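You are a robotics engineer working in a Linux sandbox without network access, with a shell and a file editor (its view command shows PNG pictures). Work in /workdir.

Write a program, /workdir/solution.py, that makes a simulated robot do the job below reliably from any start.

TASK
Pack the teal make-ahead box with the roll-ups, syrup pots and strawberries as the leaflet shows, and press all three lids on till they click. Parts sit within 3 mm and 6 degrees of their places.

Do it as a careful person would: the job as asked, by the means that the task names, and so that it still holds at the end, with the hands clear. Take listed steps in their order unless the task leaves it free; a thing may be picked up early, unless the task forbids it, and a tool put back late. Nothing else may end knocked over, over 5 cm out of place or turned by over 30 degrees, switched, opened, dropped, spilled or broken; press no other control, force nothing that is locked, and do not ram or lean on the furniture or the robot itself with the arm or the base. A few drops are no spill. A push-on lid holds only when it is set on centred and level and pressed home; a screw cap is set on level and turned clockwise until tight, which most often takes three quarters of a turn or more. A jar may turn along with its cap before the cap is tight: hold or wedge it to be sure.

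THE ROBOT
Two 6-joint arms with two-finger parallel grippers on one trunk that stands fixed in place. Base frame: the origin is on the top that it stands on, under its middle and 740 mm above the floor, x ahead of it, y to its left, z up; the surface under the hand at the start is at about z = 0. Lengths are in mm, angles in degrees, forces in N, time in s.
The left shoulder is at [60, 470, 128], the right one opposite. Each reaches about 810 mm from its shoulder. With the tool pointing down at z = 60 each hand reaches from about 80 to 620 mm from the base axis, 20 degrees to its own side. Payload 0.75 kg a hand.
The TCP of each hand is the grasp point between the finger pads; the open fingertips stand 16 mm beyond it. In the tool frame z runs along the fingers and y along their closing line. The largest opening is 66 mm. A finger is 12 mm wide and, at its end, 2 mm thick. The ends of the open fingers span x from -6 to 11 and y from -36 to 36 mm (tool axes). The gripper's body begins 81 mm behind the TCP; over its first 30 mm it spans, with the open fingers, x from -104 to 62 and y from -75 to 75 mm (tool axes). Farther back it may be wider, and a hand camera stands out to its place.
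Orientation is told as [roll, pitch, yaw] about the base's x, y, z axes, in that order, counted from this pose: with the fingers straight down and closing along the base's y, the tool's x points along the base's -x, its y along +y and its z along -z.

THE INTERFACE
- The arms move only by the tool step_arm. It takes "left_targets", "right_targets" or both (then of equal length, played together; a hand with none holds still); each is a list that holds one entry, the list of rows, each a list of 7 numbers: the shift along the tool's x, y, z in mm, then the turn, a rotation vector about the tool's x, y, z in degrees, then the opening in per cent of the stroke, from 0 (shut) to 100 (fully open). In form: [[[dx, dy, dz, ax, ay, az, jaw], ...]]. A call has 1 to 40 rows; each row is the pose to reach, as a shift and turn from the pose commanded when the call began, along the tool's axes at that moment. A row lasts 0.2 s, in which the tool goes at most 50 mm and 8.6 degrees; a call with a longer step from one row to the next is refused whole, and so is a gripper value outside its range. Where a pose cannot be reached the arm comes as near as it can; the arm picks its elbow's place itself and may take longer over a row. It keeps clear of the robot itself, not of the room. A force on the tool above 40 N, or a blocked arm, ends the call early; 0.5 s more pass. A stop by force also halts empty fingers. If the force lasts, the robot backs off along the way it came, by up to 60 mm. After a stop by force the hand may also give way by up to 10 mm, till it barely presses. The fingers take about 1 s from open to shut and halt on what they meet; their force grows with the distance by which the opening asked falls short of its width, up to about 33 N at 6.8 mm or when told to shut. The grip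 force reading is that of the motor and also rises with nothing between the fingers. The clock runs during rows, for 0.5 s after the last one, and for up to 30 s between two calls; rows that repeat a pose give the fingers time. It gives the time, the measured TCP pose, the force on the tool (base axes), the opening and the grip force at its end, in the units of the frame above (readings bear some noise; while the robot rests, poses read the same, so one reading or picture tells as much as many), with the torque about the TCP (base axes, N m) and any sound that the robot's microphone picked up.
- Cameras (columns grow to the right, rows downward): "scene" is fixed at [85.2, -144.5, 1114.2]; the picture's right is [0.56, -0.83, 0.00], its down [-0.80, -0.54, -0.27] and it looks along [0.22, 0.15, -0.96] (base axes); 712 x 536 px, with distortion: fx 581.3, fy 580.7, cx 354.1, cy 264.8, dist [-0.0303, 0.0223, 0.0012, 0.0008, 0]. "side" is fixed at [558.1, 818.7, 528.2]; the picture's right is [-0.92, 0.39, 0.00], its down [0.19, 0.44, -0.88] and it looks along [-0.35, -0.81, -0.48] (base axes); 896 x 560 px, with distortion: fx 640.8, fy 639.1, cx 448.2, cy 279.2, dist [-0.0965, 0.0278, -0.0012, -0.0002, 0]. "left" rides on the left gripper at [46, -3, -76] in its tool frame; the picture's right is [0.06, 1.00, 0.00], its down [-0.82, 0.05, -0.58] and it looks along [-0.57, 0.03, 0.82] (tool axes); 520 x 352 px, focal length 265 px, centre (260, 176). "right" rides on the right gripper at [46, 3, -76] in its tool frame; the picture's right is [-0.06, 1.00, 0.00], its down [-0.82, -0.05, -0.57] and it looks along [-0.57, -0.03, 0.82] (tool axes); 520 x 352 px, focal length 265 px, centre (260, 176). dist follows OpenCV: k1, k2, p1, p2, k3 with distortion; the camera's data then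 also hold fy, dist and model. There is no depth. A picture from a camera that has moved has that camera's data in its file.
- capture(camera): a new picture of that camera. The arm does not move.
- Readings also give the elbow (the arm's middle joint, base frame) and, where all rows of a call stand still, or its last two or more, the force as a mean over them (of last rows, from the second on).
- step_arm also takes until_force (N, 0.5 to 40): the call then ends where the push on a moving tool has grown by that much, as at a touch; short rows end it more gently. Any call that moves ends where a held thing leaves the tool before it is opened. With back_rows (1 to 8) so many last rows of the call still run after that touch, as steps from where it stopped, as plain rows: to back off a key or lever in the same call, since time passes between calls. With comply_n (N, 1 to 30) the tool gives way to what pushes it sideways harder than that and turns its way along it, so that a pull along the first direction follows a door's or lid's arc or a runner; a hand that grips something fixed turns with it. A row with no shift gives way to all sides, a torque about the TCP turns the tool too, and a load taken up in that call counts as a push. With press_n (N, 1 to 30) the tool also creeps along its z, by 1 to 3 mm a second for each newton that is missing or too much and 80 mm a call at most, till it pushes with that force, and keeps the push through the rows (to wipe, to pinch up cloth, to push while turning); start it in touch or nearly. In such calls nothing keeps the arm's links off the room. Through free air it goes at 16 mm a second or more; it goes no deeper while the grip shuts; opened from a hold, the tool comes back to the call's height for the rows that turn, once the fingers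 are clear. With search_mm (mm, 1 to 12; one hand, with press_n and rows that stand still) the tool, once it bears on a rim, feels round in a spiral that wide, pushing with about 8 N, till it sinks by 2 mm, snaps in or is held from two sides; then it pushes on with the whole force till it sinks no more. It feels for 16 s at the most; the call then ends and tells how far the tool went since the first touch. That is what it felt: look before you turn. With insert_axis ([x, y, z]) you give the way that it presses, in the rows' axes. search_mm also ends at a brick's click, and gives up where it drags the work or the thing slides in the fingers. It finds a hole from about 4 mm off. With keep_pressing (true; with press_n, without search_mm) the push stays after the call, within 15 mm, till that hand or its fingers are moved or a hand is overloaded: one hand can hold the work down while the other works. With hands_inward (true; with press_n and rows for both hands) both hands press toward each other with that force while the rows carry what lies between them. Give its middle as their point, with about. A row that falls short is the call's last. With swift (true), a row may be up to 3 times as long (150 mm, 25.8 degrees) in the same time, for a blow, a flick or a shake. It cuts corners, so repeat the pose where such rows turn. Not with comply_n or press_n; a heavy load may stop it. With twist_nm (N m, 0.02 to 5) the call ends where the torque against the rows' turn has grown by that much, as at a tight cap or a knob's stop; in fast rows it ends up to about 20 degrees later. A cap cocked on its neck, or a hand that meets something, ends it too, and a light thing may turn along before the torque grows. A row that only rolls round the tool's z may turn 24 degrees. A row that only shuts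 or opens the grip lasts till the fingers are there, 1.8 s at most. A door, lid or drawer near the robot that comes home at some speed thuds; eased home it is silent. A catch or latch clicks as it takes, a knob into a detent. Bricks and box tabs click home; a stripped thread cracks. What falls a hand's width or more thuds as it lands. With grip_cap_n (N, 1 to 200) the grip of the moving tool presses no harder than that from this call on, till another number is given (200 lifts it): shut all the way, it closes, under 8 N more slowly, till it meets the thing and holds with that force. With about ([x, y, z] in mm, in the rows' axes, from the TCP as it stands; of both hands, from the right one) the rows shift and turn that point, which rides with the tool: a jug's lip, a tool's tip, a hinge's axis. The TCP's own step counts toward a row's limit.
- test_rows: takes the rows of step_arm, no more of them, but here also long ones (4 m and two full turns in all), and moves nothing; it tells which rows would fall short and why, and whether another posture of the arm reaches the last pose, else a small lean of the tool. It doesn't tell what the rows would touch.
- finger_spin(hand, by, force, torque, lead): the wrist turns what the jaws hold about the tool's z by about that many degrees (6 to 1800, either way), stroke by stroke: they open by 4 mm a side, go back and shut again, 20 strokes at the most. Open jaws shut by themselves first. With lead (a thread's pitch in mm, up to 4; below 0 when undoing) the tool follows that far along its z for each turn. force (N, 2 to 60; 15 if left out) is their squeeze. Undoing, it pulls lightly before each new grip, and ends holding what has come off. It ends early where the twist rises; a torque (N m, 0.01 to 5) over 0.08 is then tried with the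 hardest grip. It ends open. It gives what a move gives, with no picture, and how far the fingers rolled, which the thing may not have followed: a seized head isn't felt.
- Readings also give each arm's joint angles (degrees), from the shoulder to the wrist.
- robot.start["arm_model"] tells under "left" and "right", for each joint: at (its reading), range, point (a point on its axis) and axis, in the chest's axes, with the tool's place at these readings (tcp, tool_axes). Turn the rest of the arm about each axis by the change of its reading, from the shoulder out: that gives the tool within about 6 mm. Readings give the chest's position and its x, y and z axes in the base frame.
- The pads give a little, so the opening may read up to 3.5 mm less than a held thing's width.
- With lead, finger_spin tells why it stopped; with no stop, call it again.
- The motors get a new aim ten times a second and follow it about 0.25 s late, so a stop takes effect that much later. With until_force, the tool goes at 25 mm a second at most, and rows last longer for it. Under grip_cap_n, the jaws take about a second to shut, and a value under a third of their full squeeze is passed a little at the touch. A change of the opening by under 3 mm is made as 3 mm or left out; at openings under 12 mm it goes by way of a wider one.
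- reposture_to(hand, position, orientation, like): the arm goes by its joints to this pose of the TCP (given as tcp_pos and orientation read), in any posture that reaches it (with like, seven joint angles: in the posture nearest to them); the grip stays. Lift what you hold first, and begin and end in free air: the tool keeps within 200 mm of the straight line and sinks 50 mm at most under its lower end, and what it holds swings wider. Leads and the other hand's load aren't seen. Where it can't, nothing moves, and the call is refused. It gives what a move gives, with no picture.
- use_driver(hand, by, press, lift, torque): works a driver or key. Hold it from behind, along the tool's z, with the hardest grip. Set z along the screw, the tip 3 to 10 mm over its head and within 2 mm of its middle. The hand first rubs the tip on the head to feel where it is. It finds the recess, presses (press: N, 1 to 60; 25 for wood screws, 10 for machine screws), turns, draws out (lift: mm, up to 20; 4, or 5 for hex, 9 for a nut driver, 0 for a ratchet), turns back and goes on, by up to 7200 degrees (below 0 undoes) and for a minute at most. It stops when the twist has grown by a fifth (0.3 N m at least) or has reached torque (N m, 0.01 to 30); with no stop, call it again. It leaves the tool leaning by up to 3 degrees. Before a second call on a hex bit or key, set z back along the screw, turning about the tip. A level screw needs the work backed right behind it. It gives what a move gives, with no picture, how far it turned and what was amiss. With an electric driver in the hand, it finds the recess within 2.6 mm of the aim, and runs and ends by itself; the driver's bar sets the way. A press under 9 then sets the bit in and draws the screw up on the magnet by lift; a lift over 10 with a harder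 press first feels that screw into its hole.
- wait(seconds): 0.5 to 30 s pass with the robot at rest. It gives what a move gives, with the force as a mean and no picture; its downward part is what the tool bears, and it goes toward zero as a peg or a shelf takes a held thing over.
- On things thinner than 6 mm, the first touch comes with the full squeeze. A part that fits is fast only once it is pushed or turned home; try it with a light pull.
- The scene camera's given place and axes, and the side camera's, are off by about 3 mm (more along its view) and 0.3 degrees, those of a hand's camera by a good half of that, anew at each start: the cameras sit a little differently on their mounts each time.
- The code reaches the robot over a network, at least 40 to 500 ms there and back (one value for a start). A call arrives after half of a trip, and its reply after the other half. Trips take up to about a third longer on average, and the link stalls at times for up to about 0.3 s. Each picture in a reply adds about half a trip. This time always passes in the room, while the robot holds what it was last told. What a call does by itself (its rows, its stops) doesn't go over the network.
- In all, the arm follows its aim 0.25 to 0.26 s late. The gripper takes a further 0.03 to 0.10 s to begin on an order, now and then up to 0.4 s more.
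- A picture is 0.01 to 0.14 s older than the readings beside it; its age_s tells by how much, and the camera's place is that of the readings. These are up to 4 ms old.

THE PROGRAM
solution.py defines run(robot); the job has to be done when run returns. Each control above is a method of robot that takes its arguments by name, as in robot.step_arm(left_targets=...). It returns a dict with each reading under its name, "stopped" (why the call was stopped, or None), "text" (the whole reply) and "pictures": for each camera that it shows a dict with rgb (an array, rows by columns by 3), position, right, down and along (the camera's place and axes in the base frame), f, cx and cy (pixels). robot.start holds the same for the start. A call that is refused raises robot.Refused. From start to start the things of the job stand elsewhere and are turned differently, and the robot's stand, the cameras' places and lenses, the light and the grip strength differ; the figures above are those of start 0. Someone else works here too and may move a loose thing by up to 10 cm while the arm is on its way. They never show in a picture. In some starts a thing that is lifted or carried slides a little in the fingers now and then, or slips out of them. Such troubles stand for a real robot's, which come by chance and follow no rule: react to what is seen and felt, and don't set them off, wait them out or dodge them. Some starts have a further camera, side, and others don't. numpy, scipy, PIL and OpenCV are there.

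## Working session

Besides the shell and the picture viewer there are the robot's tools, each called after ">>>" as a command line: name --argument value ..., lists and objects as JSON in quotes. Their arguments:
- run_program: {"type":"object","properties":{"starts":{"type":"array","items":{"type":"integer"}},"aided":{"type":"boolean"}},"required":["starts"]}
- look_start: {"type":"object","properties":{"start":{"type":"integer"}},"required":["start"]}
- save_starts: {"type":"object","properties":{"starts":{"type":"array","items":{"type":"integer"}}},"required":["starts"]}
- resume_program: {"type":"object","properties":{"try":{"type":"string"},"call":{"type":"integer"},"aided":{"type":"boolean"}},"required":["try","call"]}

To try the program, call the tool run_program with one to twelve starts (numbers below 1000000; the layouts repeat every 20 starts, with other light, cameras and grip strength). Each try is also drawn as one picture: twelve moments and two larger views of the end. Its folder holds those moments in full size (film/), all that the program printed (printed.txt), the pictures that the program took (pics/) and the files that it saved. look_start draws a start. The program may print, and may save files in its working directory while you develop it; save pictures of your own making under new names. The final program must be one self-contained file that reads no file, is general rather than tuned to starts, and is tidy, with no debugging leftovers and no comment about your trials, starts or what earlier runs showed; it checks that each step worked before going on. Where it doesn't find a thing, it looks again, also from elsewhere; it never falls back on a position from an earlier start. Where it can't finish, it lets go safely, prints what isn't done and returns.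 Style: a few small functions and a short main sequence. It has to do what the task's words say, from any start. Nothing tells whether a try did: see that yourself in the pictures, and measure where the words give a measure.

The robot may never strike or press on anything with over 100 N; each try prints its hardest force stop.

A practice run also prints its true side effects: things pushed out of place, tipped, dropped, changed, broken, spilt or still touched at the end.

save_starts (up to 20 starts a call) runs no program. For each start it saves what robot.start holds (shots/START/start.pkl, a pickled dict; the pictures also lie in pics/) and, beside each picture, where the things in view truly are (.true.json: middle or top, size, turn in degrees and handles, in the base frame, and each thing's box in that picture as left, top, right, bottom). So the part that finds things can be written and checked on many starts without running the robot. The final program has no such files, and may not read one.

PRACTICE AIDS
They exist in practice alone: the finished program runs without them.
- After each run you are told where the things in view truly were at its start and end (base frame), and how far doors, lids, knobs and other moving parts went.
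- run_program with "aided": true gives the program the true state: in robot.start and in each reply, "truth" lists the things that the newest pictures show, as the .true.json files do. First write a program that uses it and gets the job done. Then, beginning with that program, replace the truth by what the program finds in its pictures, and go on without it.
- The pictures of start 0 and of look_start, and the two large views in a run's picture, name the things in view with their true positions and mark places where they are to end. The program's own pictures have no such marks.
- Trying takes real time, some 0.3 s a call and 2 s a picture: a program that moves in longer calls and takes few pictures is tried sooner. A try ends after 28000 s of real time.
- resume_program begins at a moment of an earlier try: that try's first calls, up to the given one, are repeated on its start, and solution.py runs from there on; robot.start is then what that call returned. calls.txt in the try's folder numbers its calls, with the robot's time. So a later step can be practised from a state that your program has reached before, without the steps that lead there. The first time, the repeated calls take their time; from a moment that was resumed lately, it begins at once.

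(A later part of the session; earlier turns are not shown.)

```bash
cd /workdir && cat dev/src/g_*.py dev/dbg.py
```

```text
# ---------------------------------------------------------------- finding

STATIONS = [(x, y, 10) for x, y in product((380, 200), (-340, -110, 110, 340))]


def visit(room, arm, target, *focus, **view):
    """Looks at a point with a hand's camera, the other hand being out of the way."""
    other, tool = room.other(arm), arm.overview(target, **view)
    if apart(other.pose, tool) < 280 and not room.load(other):
        other.park()
    arm.jaw = STROKE
    arm.travel(tool)
    room.look(arm.side, *focus)


def find(room, thing):
    """Seeks a lost thing: where it was, then from above, then all over the table."""
    last = (*thing.place()[:2, 3], 10)
    free = [arm for arm in room.arms.values() if not room.load(arm)]
    for target in [last, None, *sorted(STATIONS, key=lambda station: norm(np.subtract(station, last)))]:
        if thing.known:
            return
        if target:
            visit(room, min(free, key=lambda arm: arm.strain(arm.overview(target))), target, thing)
        else:
            for arm in free:
                arm.park()
            room.look("scene", thing)
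    if not thing.known:
        raise Stuck(f"the {thing.kind.name} is nowhere to be seen")


def survey(room):
    """Finds the things and calibrates each arm by looking at them from several sides."""
    for arm in room.arms.values():
        arm.park()
        room.calibrate_mount(arm.side)
    room.look("scene", *room.things)
    find(room, room.box)
    for arm in room.arms.values():
        middle = carried(room.box.place(), (0, 0, 30))
        for swerve, slant, distance in ((0, 35, 320), (-40, 42, 290), (40, 42, 290)):
            visit(room, arm, middle, room.box, swerve=swerve, slant=slant, distance=distance)
        visit(room, arm, middle * (1, 1, 0) + np.multiply(SHOULDERS[arm.side], (0, 0.65, 0)))
        arm.park()


# ---------------------------------------------------------------- planning

CARRY = 68                # how high the underside of a carried thing is


@dataclass(eq=False)
class Seat:
    """Where a part belongs, on the part in the seat base or else on the table."""

    kind: Kind
    base: object
    pose: np.ndarray
    meet: float           # from this far above it, the part may touch something
    drop: float = -1      # this far above it, the part is let go
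    play: float = 3       # how far it may lie off sideways
    snaps: bool = False
    thing: Thing = None
    tries: int = 0
    done: bool = False

    def place(self):
        return upright(self.base.thing.place(), 0) @ self.pose if self.base else self.pose

    def bases(self):
        return [*self.base.bases(), self.base.thing] if self.base else []

    def jostle(self):
        """Allows for what it stands on having been nudged."""
        for base in self.bases():
            base.loosen(base.kind.doubt(0.8, 0, 0))

    def tool(self, turn, height=0):
        """The pose of the tool that holds the part here."""
        return raised(self.place() @ level(yaw=turn) @ inv(self.thing.pose), height)

    def offset(self):
        """How far the part is off: sideways, upward at its highest end, and in angle."""
        kind, T = self.kind, inv(self.place()) @ self.thing.place()
        cosine = max(min(level(yaw=turn)[:3, k] @ T[:3, k] for k in kind.axes) for turn in kind.turns)
        ends = kind.shape.bounds[-1, :2] * (1, 2 in kind.axes)
        return np.array([norm(T[:2, 3]), T[2, 3] + abs(T[2, :2]) @ ends, np.degrees(np.arccos(min(cosine, 1)))])

    def filled(self):
        return (self.offset() < np.add((self.play, 3.5, 4.5), np.multiply((0.2, 0, 0.3), self.tries))).all()


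def free_spot(room):
    """The place for the box, clear of other things, where both hands reach it best."""
    slab = Shape([BOX.shape.bounds], 8)
    spots = [level(x, y, 0, -90) for x, y in product(range(175, 330, 10), range(-65, 130, 10))]
    return min(spots, key=lambda spot: apart(spot, level(195, 5)) - 20 * min(room.clearance(slab, spot, room.box), 15))


def elbow_room(room, thing, tool, jaw):
    """How near the hand comes to the neighbours of a thing."""
    return room.clearance(hand_shape(round(jaw)), tool, thing)


def jaw_for(room, thing, tool):
    """The widest opening round a thing that its neighbours allow."""
    jaws = np.minimum(thing.kind.width + np.array([16, 12, 9, 6, 4]), STROKE)
    gaps = np.array([elbow_room(room, thing, tool, jaw) for jaw in jaws])
    return jaws[np.argmax(gaps >= min(2, gaps.max() - 0.3))]


def awkwardness(room, arm, thing, tool):
    strain = max(arm.strain(tool), arm.strain(raised(tool, 65)))
    if strain > 1.3:
        return 10 * strain
    gaps = np.array([elbow_room(room, thing, tool, thing.kind.width + more) for more in (-2, 7)])
    return strain ** 4 + (np.maximum(5 - gaps, 0) ** 2).sum() / 60


def swerve_cost(arm, A, B):
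    """A small cost for how far the wrist rolls between two tool poses."""
    return abs(joint_angles(arm.side, A)[5] - joint_angles(arm.side, B)[5]) / 1500


def plan(room, seat):
    """The arm and the grip that suit both where the part is and where it goes."""
    thing, options = seat.thing, []
    for arm, grip in product(room.arms.values(), seat.kind.grips()):
        grips = [level(yaw=turn) @ grip for turn in seat.kind.turns]
        ends = [(awkwardness(room, arm, thing, seat.place() @ grip), seat.place() @ grip) for grip in grips]
        ends = sorted(ends, key=lambda end: end[0])[:4]
        for grip in grips:
            tool = upright(thing.place()) @ grip
            cost = awkwardness(room, arm, thing, tool) + min(c + swerve_cost(arm, tool, end) for c, end in ends)
            cost += apart(tool, arm.pose) / 2000 + swerve_cost(arm, arm.pose, tool) / 2
            cost += 0.3 * sum(norm(twist(inv(tool) @ failed)) < 20 for failed in thing.spurned)
            options.append((cost, arm, grip))
    return min(options, key=lambda option: option[0])[1:]


# ---------------------------------------------------------------- handling

def backed(tool, height):
    """The tool drawn back along its axis till its tips are at least this high."""
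    return tool @ pose((0, 0, max(0, height - carried(tool, PAD)[2]) / tool[2, 2]))


def watch(room, arm, seat, busy=None):
    """Posts a hand where it sees a seat from the side, or parks it if the other one is busy there."""
    post = arm.viewpoint((*seat.place()[:2, 3], 50), -110 * np.sign(SHOULDERS[arm.side][1]), 55, 350)
    arm.jaw = STROKE
    if busy is not None and apart(post, busy) < 150:
        arm.park()
    elif norm(arm.miss(post)) > 25:
        arm.travel(post)


def inspect(room, arm, seat, verdict=None):
    """Measures a part at its seat with the hand over it and with the other one.

    Tells whether the part is seen, plainly missing (False) or neither, counting in an earlier verdict.
    """
    part, bases = seat.thing, seat.bases()
    near = room.look(arm.side, *bases, part)
    far = room.look(room.other(arm).side, *bases, *[part] * (not near.get(part)))
    insist(room.box, either(near.get(room.box), far.get(room.box)) is not False)
    return either(verdict, near.get(part), far.get(part))


def either(*verdicts):
    return max((verdict for verdict in verdicts if verdict is not None), default=None)


def insist(thing, there):
    if not there:
        thing.lose()
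        raise Setback(f"the {thing.kind.name} is not where it was")


def approach(room, arm, seat, grip):
    """Brings the open hand over a part and measures it, from high and from low."""
    thing = seat.thing
    hover = backed(upright(thing.place()) @ grip, thing.span_z()[1] + 85)
    watch(room, room.other(arm), seat, hover)
    arm.jaw = STROKE
    arm.travel(min(hover @ pose((35, 0, 0)), hover, key=lambda tool: max(arm.strain(tool), 0.9)))
    verdict = room.look(arm.side, *thing.ancestors(), thing)[thing]
    insist(thing, verdict or thing.parent)
    arm.move(backed(upright(thing.place()) @ grip, max(CARRY, thing.span_z()[1] + 18)))
    if thing.parent:
        insist(thing, inspect(room, arm, seat, verdict) is not False)
    else:
        insist(thing, room.look(arm.side, thing)[thing])


def take(room, arm, thing, grip):
    """Closes the hand on the thing below it and lifts it a little."""
    kind, tool = thing.kind, upright(thing.place()) @ grip
    thing.spurned.append(tool)
    arm.set_jaw(jaw_for(room, thing, tool))
    arm.move(backed(tool, thing.span_z()[1] + 5), pace=8, until_force=15)
    insist(thing, room.look(arm.side, thing)[thing] is not False)
    tool = upright(thing.place()) @ grip
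    arm.move(tool, pace=5, touch=True, until_force=15)
    if norm(arm.miss(tool)) > 4.5:
        raise Setback(f"the fingers do not get round the {kind.name}")
    arm.set_jaw(0, grip_cap_n=kind.squeeze)
    if not kind.fills(arm.opening):
        raise Setback(f"the fingers have missed the {kind.name}")
    thing.spurned.pop()
    thing.origin = upright(thing.place())
    thing.hold(arm, grip)
    arm.move(raised(arm.pose, 25), pace=6, touch=True)
    room.look(arm.side, thing)


def wiggle(arm, goal, radius):
    """Circles the tips round a goal, by the wrist alone."""
    angles = np.arange(1, 13) * np.pi / 5
    sizes = np.degrees(radius / 240) * np.r_[0.5, np.ones(9), 0.5, 0]
    turns = sizes[:, None] * np.c_[np.sin(angles), np.cos(angles), 2 * np.sin(1.5 * angles)]
    arm.move(*[goal @ pose((0, 0, -WRIST)) @ pose(turn=turn) @ pose((0, 0, WRIST)) for turn in turns], touch=True)


def carry(room, arm, seat):
    """Brings the part in a hand just over its seat; gives the turn in which it will go in."""
    thing = seat.thing
    turn = min(seat.kind.turns, key=lambda turn: awkwardness(room, arm, thing, seat.tool(turn))
               + swerve_cost(arm, arm.pose, seat.tool(turn)))
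    top = CARRY - seat.pose[2, 3] - seat.kind.bottom
    arm.move(raised(arm.pose, max(0, CARRY - thing.span_z()[0])), pace=10, touch=True)
    arm.move(seat.tool(turn, top), pace=15)
    watch(room, room.other(arm), seat)
    inspect(room, arm, seat)
    thing.bound = [seat.place() @ level(yaw=turn)]
    for height in (seat.meet + 14, seat.meet + 4):
        arm.move(seat.tool(turn, min(height, top)), pace=6)
    inspect(room, arm, seat)
    if not thing.kind.fills(arm.opening):
        raise Setback(f"the {thing.kind.name} has left the fingers")
    return turn


def lower(room, arm, seat, turn, height):
    """Takes the part in a hand down to a height over its seat, wiggling it if it catches."""
    for radius in (0, 1, 1.8, 2.6, 3.4):
        if radius:
            wiggle(arm, seat.tool(turn, height), radius)
        else:
            arm.move(seat.tool(turn, height), pace=3, touch=True)
        if radius or height > seat.meet - 6.5:
            seat.jostle()
            inspect(room, arm, seat)
        if seat.offset()[1] < max(height, 1.5) + 3:
            return
    raise Setback(f"the {seat.kind.name} does not go in")


def insert(room, arm, seat, turn):
    """Lowers the part in a hand into its seat, in steps too short to push hard."""
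    arm.move(seat.tool(turn, seat.meet + 2), pace=3, touch=True)
    for height in [*np.arange(seat.meet - 5.5, seat.drop + 1, -7), seat.drop]:
        lower(room, arm, seat, turn, height)
    if seat.drop > 0:
        arm.settle(seat.tool(turn, seat.drop))


def let_go(room, arm, thing, z, base=None):
    """Opens the fingers round a thing, which settles at about the height z, and draws them back."""
    arm.set_jaw(jaw_for(room, thing, arm.pose))
    doubt = BOX.doubt(3, 0.3, 0.15) if thing is room.box else thing.kind.doubt(1.2, 0.8, 0.8)
    thing.rest(upright(thing.place(), z), doubt, base)
    arm.move(backed(arm.pose, max(CARRY, thing.span_z()[1] + 18)), pace=8, touch=True)


def press(room, arm, seat):
    """Presses on the middle of a lid with the shut fingers, harder and harder till it clicks."""
    lid = seat.thing
    tools = [level(*carried(lid.place(), (0, 0, lid.kind.top)), yaw) @ DOWN @ pose(-np.array(PAD)) for yaw in ROUND]
    tool = min(tools, key=lambda tool: max(arm.strain(tool), 0.7) + swerve_cost(arm, arm.pose, tool)
               - elbow_room(room, lid, tool, 8) / 50)
    arm.jaw = 8
    arm.move(backed(tool, lid.span_z()[1] + 40))
    arm.move(raised(tool, 4), pace=6)
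    arm.move(raised(tool, -3), pace=3, touch=True)
    for force in (20, 26, 30):
        if not arm.clicked:
            arm.send([arm.aim] * 25, press_n=force)
    arm.draw_back(80)
    seat.jostle()


def recover(room):
    """After a setback: notes what has left the fingers, and draws low hands back."""
    for arm in room.arms.values():
        thing = room.load(arm)
        if thing:
            arm.set_jaw(0)
            if not thing.kind.fills(arm.opening):
                thing.lose()
        if carried(arm.pose, PAD)[2] < CARRY + 30:
            if arm.jaw == 0 and not room.load(arm):
                arm.set_jaw(arm.opening + 9)
            arm.draw_back(70)


def attempt(room, seat):
    """Takes the next step toward filling a seat."""
    thing = seat.thing
    find(room, room.box)
    find(room, thing)
    arm = thing.parent
    if not isinstance(arm, Arm):
        arm, grip = plan(room, seat)
        approach(room, arm, seat, grip)
        if seat.filled():
            if seat.snaps and not room.clicked():
                press(room, arm, seat)
            seat.done = not seat.snaps or room.clicked()
            if seat.done:
                return
            arm, grip = plan(room, seat)
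            approach(room, arm, seat, grip)
        take(room, arm, thing, grip)
    seat.tries += 1
    insert(room, arm, seat, carry(room, arm, seat))
    let_go(room, arm, thing, seat.pose[2, 3], seat.base and seat.base.thing)
    seat.jostle()


def fill(room, seat, taken):
    """Gets a part that isn't taken into a seat, trying again after setbacks."""
    spare = [thing for thing in room.things if thing.kind is seat.kind and thing not in taken]
    seat.thing = min(spare, key=lambda thing: (not thing.known, apart(thing.place(), seat.place())))
    for arm in room.arms.values():
        arm.clicked = False
    for _ in range(10):
        try:
            attempt(room, seat)
        except Setback as trouble:
            print("Setback:", trouble)
            recover(room)
        if seat.done:
            return
    raise Stuck(f"the {seat.kind.name} could not be put in place")


# ---------------------------------------------------------------- the job

def leaflet():
    """The seats in the leaflet's order."""
    box = Seat(BOX, None, level(), 10, play=15)
    rack = Seat(RACK, box, level(-54, 0, 4.3), 51.7, drop=1.5, play=1.8)
    pots = [Seat(POT, box, level(83.5, y, 4.4), 6.6) for y in (47, -47)]
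    return [box, Seat(LONG, box, level(9, 0, 4, 90), 38.5), Seat(SHORT, box, level(61.5, 0, 4), 38.5), rack,
            *[Seat(ROLL, rack, level(0, y, 20.5), 9, drop=1) for y in (64.15, -64.15, 26.1, -26.1)],
            *pots, *[Seat(CAP, pot, level(z=30.8), 6.2, snaps=True) for pot in pots],
            *[Seat(BERRY, box, level(36.8, y, 4, 90), 9, drop=3, play=2) for y in (47, -47)],
            Seat(LID, box, level(z=49), 7, play=6, snaps=True)]


def finish(room):
    """Sets down whatever is still held where it was taken from, and parks the hands."""
    for arm in room.arms.values():
        thing = room.load(arm)
        try:
            if thing:
                arm.travel(thing.origin @ inv(thing.pose), arm.pose[2, 3] + CARRY - thing.span_z()[0], pace=10, touch=True)
                let_go(room, arm, thing, thing.origin[2, 3])
            arm.park()
        except Setback as trouble:
            print("Setback:", trouble)


def run(robot):
    room, seats = Room(robot), leaflet()
    try:
        survey(room)
        seats[0].pose = free_spot(room)
        for seat in seats:
            fill(room, seat, [other.thing for other in seats])
    except (Setback, Stuck) as trouble:
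        print("Stopped:", trouble)
    finish(room)
    undone = [seat.kind.name for seat in seats if not seat.done]
    print("Not done: " + ", ".join(undone) if undone else "The box is packed and its three lids have clicked.")


# ================================================================ development only
import os, pickle, time, builtins, traceback
np.set_printoptions(precision=2, suppress=True, linewidth=200)
NAMES = {'make-ahead box': BOX, 'long divider': LONG, 'short divider': SHORT, 'roll-up rack': RACK, 'french toast roll-up': ROLL,
         'syrup pot': POT, 'syrup pot lid': CAP, 'garnish strawberry': BERRY, 'make-ahead box lid': LID}
DBG = dict(n=0, log=[], fits=[], truth=None, room=None, calls=0, reply=None)
LOGF = open(os.environ.get('TRACE', 'trace.txt'), 'w')
def say(*a, **k): builtins.print(*a, file=LOGF, **k); LOGF.flush()
def print(*a): builtins.print(*a); say('\nPRINT', *a)
def truth_of(r):
    t = r.get('truth')
    return None if t is None else (t['things'] if isinstance(t, dict) else t)
def true_pose(t):
    k = NAMES[t['name']]
    return level(t['centre'][0], t['centre'][1], t['centre'][2] - (k.top + k.bottom) / 2, t['yaw'])
def show(T): return '(%.1f %.1f %.1f | %.1f tilt %.1f)' % (*T[:3, 3], heading(T), np.degrees(np.arccos(min(1, abs(T[2, 2])))))
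def packed(r):
    r = dict(r); r['pictures'] = {n: {**p, 'rgb': cv2.imencode('.png', p['rgb'][:, :, ::-1])[1]} for n, p in r.get('pictures', {}).items()}
    return r
class Spy:
    def __init__(s, r): s.r = r; s.Refused = r.Refused; s.start = r.start; DBG['log'].append(dict(kind='start', r=packed(r.start)))
    def step_arm(s, **k):
        DBG['calls'] += 1; DBG['reply'] = r = s.r.step_arm(**k); DBG['log'].append(dict(kind='step', k=k, r=packed(r))); return r
    def capture(s, camera):
        DBG['calls'] += 1; r = s.r.capture(camera=camera); DBG['truth'] = truth_of(r); q = packed(r); DBG['pic'] = q['pictures'][camera]
        DBG['log'].append(dict(kind='capture', camera=camera, r=q)); return r
_send = Arm.send
def send(self, aims, **o):
    try: _send(self, aims, **o)
    finally:
        r = DBG['reply']; s = self.side
        extra = [l for l in r['text'].split('\n') if l and not l.startswith(('left_', 'right_', 'chest', 'clock', 'stops so far', 'left joints', 'right joints'))]
        say(f"\n  #{DBG['calls']} t={r['clock']:.0f} {s[0]} {show(self.pose)} o{self.opening} F{r[s + '_contact_force']} g{r[s + '_grasp_force']}", o or '', r['stopped'] or '', extra or '', end='')
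        DBG['log'].append(dict(kind='move', side=s, r={k: v for k, v in r.items() if k not in ('pictures', 'truth')}, aim=self.aim, way=self.way.copy(), pose=self.pose))
Arm.send = send
_move = Arm.move
def move(self, *goals, **o):
    _move(self, *goals, **o); say(' miss', self.miss(goals[-1]).round(1), end=''); DBG['log'][-1]['goal'] = goals[-1]; DBG['log'][-1]['opt'] = o
Arm.move = move
_measure = Room.measure
_fit = Room.fit
def fit(self, *a):
    f = _fit(self, *a); DBG.setdefault('each', []).append(f); return f
Room.fit = fit
def measure(self, shot, thing, slacks=()):
    DBG['each'] = []; before = thing.place(); ok = _measure(self, shot, thing, slacks)
    each = ' '.join('-' if f is None else '%.2f/%.2f/%.0f' % (f.share, f.score, f.surprise) for f in DBG['each'])
    if ok is not None or slacks or DBG['each'][0]: DBG['fits'].append((thing, ok, twist(inv(before) @ thing.place()), each if slacks or not ok else ''))
    return ok
Room.measure = measure
_look = Room.look
def look(self, name, *a, **k):
    DBG['fits'] = []; t0 = time.process_time(); lost = [t for t in a if not t.known]; out = _look(self, name, *a, **k); DBG['n'] += 1
    cam = self.cameras[name]; txt = []
    for thing, ok, d, focus in DBG['fits']:
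        s = f"{thing.kind.name}{'' if ok else ' NO' if ok is not None else ' ??'}" + (f' <{focus}>' if focus else '')
        if abs(d).max() > 1.2: s += ' d' + str(d.round(1))
        c = [true_pose(t) for t in DBG['truth'] or [] if NAMES.get(t['name']) is thing.kind]
        if c and ok:
            P = thing.place(); T = min(c, key=lambda T: norm(T[:3, 3] - P[:3, 3])); e = P[:3, 3] - T[:3, 3]
            y = 0 if thing.kind.turns is ROUND else wrap(heading(P) - heading(T), 360 / len(thing.kind.turns))
            if abs(e).max() > 3 or abs(y) > 2.5: s += ' ERR(%.1f %.1f %.1f|%.1f)' % (*e, y)
        if s != thing.kind.name: txt.append(s)
    txt += [f"SOUGHT {t.kind.name} {show(t.place()) if t.known else 'MISSING'}" for t in lost]
    say(f"\nLOOK {DBG['n']} #{DBG['calls']} {name} {time.process_time() - t0:.1f}s:", '; '.join(txt), end='')
    jpg = DBG['pic']['rgb']
    DBG['log'].append(dict(kind='look', n=DBG['n'], name=name, png=jpg, pic={k: v for k, v in DBG['pic'].items() if k != 'rgb'}, cam=cam.place(), truth=DBG['truth'],
                           things=[(t.kind.name, t.place(), t.parent.side if isinstance(t.parent, Arm) else None, {f[0]: f[1] for f in DBG['fits']}.get(t)) for t in self.known()],
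                           arms={s: (a.place(), a.opening, a.angles, a.errors, self.cameras[s].pose) for s, a in self.arms.items()}))
    return out
Room.look = look
def _wrap(name):
    f = globals()[name]
    def g(*a, **k):
        say(f"\n-- {name}", *[x.kind.name for x in a if isinstance(x, (Seat, Thing))], *[x.side for x in a if isinstance(x, Arm)], end='')
        return f(*a, **k)
    globals()[name] = g
for _n in ('fill', 'approach', 'take', 'carry', 'insert', 'let_go', 'press', 'recover'): _wrap(_n)
_filled = Seat.filled
def filled(self):
    ok = _filled(self); say(f"\nCHECK {self.kind.name} {ok} offset {self.offset()} tries {self.tries} rel {twist(inv(self.place()) @ self.thing.place()).round(1)}", end='')
    B = [true_pose(t) for t in DBG['truth'] or [] if t['name'] == 'make-ahead box']
    c = [t for t in DBG['truth'] or [] if NAMES.get(t['name']) is self.kind]
    if B and c and self.base and self.tries:
        t = min(c, key=lambda t: norm(t['centre'] - self.thing.place()[:3, 3])); say(' TRUE in box', show(inv(B[0]) @ true_pose(t)), t['tilt'], end='')
    return ok
Seat.filled = filled
_run = run
def run(robot):
    try: _run(Spy(robot))
    except Exception: print(traceback.format_exc())
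    finally: pickle.dump(DBG['log'], open(os.environ.get('LOG', 'log.pkl'), 'wb'))
```

```bash
cd /workdir && ls | head -50; ls runs 2>/dev/null | tail -8; cat dev/sum.py; cat dev/seg.sh dev/tr.sh
```

```text
dev
pics
runs
shots
solution.py
start0
trace.txt
w
021_start17
021_start2
022_start11
022_start17
023_start11
023_start13
023_start17
023_start2
"""sum.py RUNPREFIX: short account of each try"""
import sys, glob, re
for d in sorted(glob.glob(f'/workdir/runs/{sys.argv[1]}*')):
    try: L=open(d+'/trace.txt').read().split('\n')
    except Exception: continue
    print('==',d.split('/')[-1], [l for l in L if l.startswith('  #')][-1].split()[:2]); seat=''; call=''; step=''
    for l in L:
        if l.startswith('-- fill'): seat=l[8:]
        elif l.startswith('-- '): step=l[3:].split()[0]
        if l.startswith('  #'): call=l.split()[0]
        if l.startswith('PRINT') and 'is packed' not in l: print('  ',call,seat,'/',step,':',l[6:130])
        if l.startswith('CHECK') and 'False' in l and 'tries 0' not in l: print('  ',call,l[6:170])
        if 'heard' in l and 'snap' not in l: print('  ',call,seat,l[l.index('heard'):][:60])
        m=re.search(r'F\[([^]]*)\]',l)
        if m and 'press_n' not in l and step!='press':
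            F=[float(x) for x in m.group(1).split(',')]
            if sum(f*f for f in F)**.5>14: print('  ',call,seat,'/',step,'F',F)
#!/bin/bash
# seg.sh RUN from to : trace lines between two calls, without the things out of focus
W=2000 /workdir/dev/tr.sh $1 | awk -v a=$2 -v b=$3 '{if(match($0,/#[0-9]+/)) n=substr($0,RSTART+1,RLENGTH-1)+0} n>=a&&n<=b' | python3 -c "
import sys,re
for l in sys.stdin:
    l=l.rstrip()
    if l.startswith('LOOK'):
        h,t=l.split('s:',1); l=h.rsplit(' ',1)[0]+':'+';'.join(p for p in t.split(';') if ('<' in p and ((' NO ' not in p and ' ?? ' not in p) or p.count('/')>2 or p is t.split(';')[-1])) or 'SOUGHT' in p or ' d[' in p)
    l=re.sub(r\"\{'until_force': 15\}|; the commanded.*|\s+$\",'',l); print(re.sub(r' +',' ',l)[:${W:-220}])"
#!/bin/bash
# tr.sh RUN [pattern] : filtered trace
f=$(ls -d /workdir/runs/$1* | head -1)/trace.txt
sed -E 's/ ERR\([^)]*\)//g' $f | grep -E "${2:-.}" | cut -c1-${W:-240}
```

```bash
cd /workdir && python3 dev/sum.py 023; W=200 dev/tr.sh 023_start17 'PRINT|SOUGHT box |CHECK box' | head
```

```text
== 023_start11 ['#728', 't=990']
   #49 box / insert F [-1.9, 6.7, 19.4]
   #50 box / insert F [-2.1, 6.2, 16.5]
   #53 box / insert F [-2.6, 5.6, 17.3]
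   #59 box / insert F [0.6, 3.6, 15.4]
   #59 box / insert : Setback: the box does not go in
   #62 box / recover F [-0.2, 3.9, 15.1]
   #76 box / insert F [-1.4, 8.1, 13.0]
   #77 box / insert F [-3.5, 7.0, 13.8]
   #86 box / insert : Setback: the box does not go in
   #103 box / insert F [-1.1, 4.4, 13.3]
   #104 box / insert F [-2.0, 5.0, 15.2]
   #150 long divider / insert F [-0.9, -2.9, 16.3]
   #160 long divider / insert : Setback: the long divider does not go in
   #468 syrup pot / insert : Setback: the syrup pot does not go in
   #603 strawberry False offset [3.17 1.09 1.55] tries 1 rel [-0.9 -3.   1.   0.  -0.2  1.5] TRUE in box (39.2 46.7 4.3 | 94.0 tilt 0.0) 0
   #687 box lid / insert F [0.6, -8.4, 14.4]
   #690 box lid / insert F [0.5, -11.9, 16.3]
   #690 box lid / insert : Setback: the box is not where it was
   #693 box lid / recover F [1.6, -11.0, 15.0]
   #695 box lid / recover F [5.7, 30.3, 3.6]
   #696 box lid / recover F [5.1, 31.1, 3.9]
   #696 box lid / recover : Setback: the left hand falls short
   #697 box lid / recover F [-3.7, -24.3, -5.3]
   #698 box lid / recover F [5.0, 30.5, 3.3]
   #699 box lid / recover F [4.4, 30.7, 2.6]
   #699 box lid / recover : Setback: the left hand falls short
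   #700 box lid / recover F [-3.5, -24.4, -5.8]
   #701 box lid / recover F [5.3, 29.5, 3.7]
   #702 box lid / recover F [5.6, 30.1, 4.1]
   #702 box lid / recover : Setback: the left hand falls short
   #703 box lid / recover F [-4.2, -24.5, -6.5]
   #704 box lid / recover F [5.2, 29.0, 3.9]
   #705 box lid / recover F [4.6, 29.7, 4.1]
   #705 box lid / recover : Setback: the left hand falls short
   #706 box lid / recover F [-5.1, -26.1, -6.1]
   #707 box lid / recover F [5.3, 28.9, 4.6]
   #708 box lid / recover F [5.8, 29.8, 4.5]
   #708 box lid / recover : Setback: the left hand falls short
   #709 box lid / recover F [-4.4, -25.4, -6.4]
   #710 box lid / recover F [5.7, 29.7, 4.5]
   #711 box lid / recover F [5.7, 28.9, 5.7]
   #711 box lid / recover : Setback: the left hand falls short
   #712 box lid / recover F [-3.6, -26.3, -6.6]
   #713 box lid / recover F [6.1, 28.5, 4.7]
   #714 box lid / recover F [6.0, 28.4, 4.9]
   #714 box lid / recover : Setback: the left hand falls short
   #715 box lid / recover F [-5.1, -26.2, -6.4]
   #716 box lid / recover F [5.8, 29.3, 6.1]
   #717 box lid / recover F [5.0, 29.3, 4.8]
   #717 box lid / recover : Setback: the left hand falls short
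   #718 box lid / recover F [-5.0, -26.4, -7.7]
   #719 box lid / recover F [4.8, 28.2, 5.8]
   #720 box lid / recover F [4.8, 29.5, 7.2]
   #720 box lid / recover : Setback: the left hand falls short
   #721 box lid / recover F [-3.7, -25.1, -7.8]
   #721 box lid / recover : Stopped: the box lid could not be put in place
   #728 box lid / let_go : Not done: box lid
== 023_start13 ['#511', 't=705']
   #262 roll-up / insert F [-0.5, 1.3, 14.0]
   #268 roll-up / insert : Setback: the roll-up does not go in
   #282 roll-up / insert F [-2.8, 3.8, 15.5]
   #291 roll-up / insert F [-1.6, 2.1, 14.1]
   #294 roll-up / insert : Setback: the roll-up does not go in
   #308 roll-up / insert F [-2.3, 2.6, 16.6]
   #320 roll-up / insert F [-1.4, 1.0, 14.7]
   #320 roll-up / insert : Setback: the roll-up does not go in
   #334 roll-up / insert F [-3.0, 5.0, 13.3]
   #337 roll-up / insert F [-1.2, 4.1, 15.8]
   #340 roll-up / insert F [-2.0, 3.6, 16.5]
   #346 roll-up / insert F [-1.8, 4.3, 15.7]
   #346 roll-up / insert : Setback: the roll-up does not go in
   #349 roll-up / recover F [-1.7, 3.6, 15.6]
   #360 roll-up / insert F [-1.9, 3.7, 15.6]
   #366 roll-up / insert F [-2.2, 5.1, 13.0]
   #372 roll-up / insert : Setback: the roll-up does not go in
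   #389 roll-up / insert F [-2.3, 2.0, 15.5]
   #392 roll-up / insert F [-1.6, 3.9, 15.1]
   #398 roll-up / insert F [-1.6, 3.5, 16.3]
   #398 roll-up / insert : Setback: the roll-up does not go in
   #401 roll-up / recover F [-1.2, 2.1, 14.9]
   #412 roll-up / insert F [-1.9, 3.3, 16.2]
   #415 roll-up / insert F [-2.2, 3.5, 17.1]
   #424 roll-up / insert : Setback: the roll-up does not go in
   #438 roll-up / insert F [-1.3, 2.8, 14.6]
   #441 roll-up / insert F [-1.0, 4.6, 17.0]
   #444 roll-up / insert F [-2.2, 4.3, 17.2]
   #447 roll-up / insert F [-2.2, 2.3, 15.0]
   #450 roll-up / insert F [-1.9, 2.3, 14.9]
   #450 roll-up / insert : Setback: the roll-up does not go in
   #453 roll-up / recover F [-1.9, 2.7, 15.2]
   #467 roll-up / insert F [-1.7, 2.1, 14.6]
   #476 roll-up / insert : Setback: the roll-up does not go in
   #493 roll-up / insert F [-1.8, 1.6, 14.5]
   #502 roll-up / insert F [-1.9, 3.9, 16.2]
   #502 roll-up / insert : Setback: the roll-up does not go in
   #505 roll-up / recover F [-1.3, 5.4, 15.3]
   #506 roll-up / recover : Stopped: the roll-up could not be put in place
   #507 roll-up / recover F [-5.3, 3.4, 17.3]
   #511 roll-up / let_go : Not done: roll-up, roll-up, syrup pot, syrup pot, pot lid, pot lid, strawberry, strawberry, box lid
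== 023_start17 ['#613', 't=982']
   #53 box / approach : Setback: the box is not where it was
   #62 box False offset [83.51 -0.29  2.34] tries 1 rel [15.8 82.  -0.8 -0.1 -0.2  2.3]
   #83 box / insert F [-2.3, 4.1, 14.1]
   #107 long divider / carry F [2.9, -0.2, 15.5]
   #110 long divider / insert F [3.0, -2.7, 17.5]
   #111 long divider / insert F [1.8, -5.2, 21.9]
   #114 long divider / insert F [2.1, -0.7, 20.1]
   #117 long divider / insert F [1.1, -2.5, 18.8]
   #120 long divider / insert F [2.5, 1.1, 19.8]
   #123 long divider / insert F [2.0, 0.1, 17.1]
   #123 long divider / insert : Setback: the long divider does not go in
   #126 long divider / recover F [1.1, -1.8, 16.8]
== 023_start2 ['#544', 't=1052']
LOOK 1 #5 scene 10.5s: SOUGHT tray (363.0 297.8 0.0 | 90.1 tilt 0.0); SOUGHT tray (361.9 -315.0 0.0 | 90.3 tilt 0.0); SOUGHT box (346.4 -3.1 0.0 | -1.2 tilt 0.0); SOUGHT box lid (416.8 -311.6 4.3 | 89
CHECK box False offset [153.31   0.3   88.38] tries 0 rel [  7.9 153.1  -0.1  -0.2  -0.2  88.4]
PRINT Setback: the box is not where it was
LOOK 22 #58 right 1.7s: roll-up ?? <0.38/0.38/0>; syrup pot NO <0.32/0.35/1>; syrup pot NO <0.08/0.19/1>; box; SOUGHT box (277.0 -13.6 -0.5 | -87.9 tilt 0.1)
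CHECK box False offset [83.51 -0.29  2.34] tries 1 rel [15.8 82.  -0.8 -0.1 -0.2  2.3]
CHECK box True offset [1.04 0.19 0.27] tries 2 rel [-0.5  0.9 -0.2 -0.1 -0.1  0.2]
PRINT Setback: the long divider does not go in
CHECK box lid False offset [391.21 -44.85   0.45] tries 0 rel [320.8 223.9 -44.9  -0.    0.  179.6]
CHECK box lid True offset [0.64 0.18 0.35] tries 1 rel [  -0.4   -0.5    0.1   -0.2   -0.1 -179.7] TRUE in box (0.0 1.0 49.5 | 0.0 tilt 0.0) 0
PRINT The box is packed and its three lids have clicked.
```

```bash
cd /workdir && W=190 dev/seg.sh 023_start17 36 62; grep -E '^LOOK (1[5-9]|2[0-2]) ' runs/023_start17/trace.txt | grep -o 'box [^;]*' | head -20
```

```text
 #36 t=78 l (338.7 90.6 111.5 | 178.7 tilt 1.1) o3.6 F[-0.7, -0.2, -4.6] g33.1 miss [-0.4 0.7 -4.5]
 #37 t=82 l (288.0 16.5 111.5 | 90.2 tilt 0.5) o3.6 F[-1.7, 3.2, -4.7] g33.2 miss [ 1.5 0.3 -1.9]
LOOK 14 #38 left: box <0.95/0.95/1 0.95/0.95/0>
LOOK 15 #39 right: box d[-0.6 1.2 -2.7 1.1 1.1 0.1]
 #40 t=85 l (285.6 16.4 68.7 | 89.9 tilt 1.1) o3.6 F[0.8, 0.2, -1.1] g33.2 miss [-1. -0.2 -1.1]
 #41 t=86 l (285.7 16.8 60.1 | 89.8 tilt 1.1) o3.6 F[-0.6, -0.3, -1.1] g33.2 miss [-0.8 0.2 0.3]
LOOK 16 #42 left: box <0.94/0.91/0 0.94/0.90/0>
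LOOK 17 #43 right:
-- insert box left
 #44 t=89 l (286.0 17.2 55.8 | 89.9 tilt 1.4) o3.6 F[-1.3, 1.9, -2.2] g33.3 miss [-0.5 0.3 -2.1]
 #45 t=90 l (286.8 17.3 50.1 | 89.8 tilt 1.5) o3.6 F[0.9, -0.6, -2.1] g33.6 miss [ 0.2 0.4 -0.3]
LOOK 18 #46 left: box <0.93/0.90/0 0.94/0.90/0>
LOOK 19 #47 right:
 #48 t=92 l (287.6 17.3 45.1 | 90.0 tilt 1.4) o3.6 F[-0.1, -0.3, -0.7] g33.1 miss [1. 0.2 0.2]
-- let_go box left
 #49 t=94 l (287.6 17.2 45.0 | 90.0 tilt 1.4) o18.6 F[0.1, -0.5, 0.4] g0.1
 #50 t=96 l (289.9 17.1 93.6 | 90.2 tilt 1.7) o18.6 F[-0.5, -1.2, -0.8] g0.1 miss [ 1.2 -0.6 3.6]
-- approach box left
 #51 t=100 l (165.6 118.9 158.6 | -179.7 tilt 0.3) o66.0 F[1.5, -2.8, 1.5] g0.0 miss [1.6 0.5 1.6]
LOOK 20 #52 left: box <0.97/0.95/2 0.97/0.95/2>
 #53 t=102 l (198.3 118.4 89.8 | 180.0 tilt 0.1) o66.0 F[-0.4, -0.4, 1.3] g0.2 miss [-0.8 -0.5 -0.2]
LOOK 21 #54 left: box NO <0.04/0.04/2 0.18/0.21/5>
PRINT Setback: the box is not where it was
-- recover
 #55 t=105 l (199.5 120.9 147.5 | -179.8 tilt 1.6) o66.0 F[0.3, -0.2, -1.4] g0.1
 #56 t=109 l (249.6 491.0 248.7 | 130.1 tilt 0.6) o66.0 F[0.1, 0.0, -2.4] g0.0 miss [-0.4 1. -1.3]
 #57 t=112 r (169.8 -94.8 217.7 | -105.7 tilt 7.0) o66.0 F[-0.3, -2.4, -0.9] g0.1 miss [-0.7 0.7 -0.4]
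LOOK 22 #58 right: SOUGHT box (277.0 -13.6 -0.5 | -87.9 tilt 0.1)
-- approach box left
 #59 t=117 r (268.6 -189.3 211.5 | -70.5 tilt 31.9) o66.0 F[0.7, 1.9, 0.1] g0.0 miss [-0.3 -0.7 -0.3]
 #60 t=121 l (240.0 98.1 157.2 | -178.2 tilt 0.6) o66.0 F[-1.3, 2.5, -1.2] g0.0 miss [-0.9 -0.4 0.5]
LOOK 23 #61 left: box <0.97/0.94/15 0.98/0.96/2> d[-1.6 -0. -0. -0.1 -0.2 0.2]
 #62 t=123 l (275.9 103.3 88.9 | -177.5 tilt 0.2) o66.0 F[-0.9, 0.1, 1.1] g0.1 miss [ 0.5 1.3 -0.8]
box d[-0.6  1.2 -2.7  1.1  1.1  0.1]
box <0.94/0.91/0 0.94/0.90/0>
box <0.93/0.90/0 0.94/0.90/0>
box <0.97/0.95/2 0.97/0.95/2>
box NO <0.04/0.04/2 0.18/0.21/5>
box ERR(4.0 -1.6 -0.5|-0.9)
box (277.0 -13.6 -0.5 | -87.9 tilt 0.1)
```

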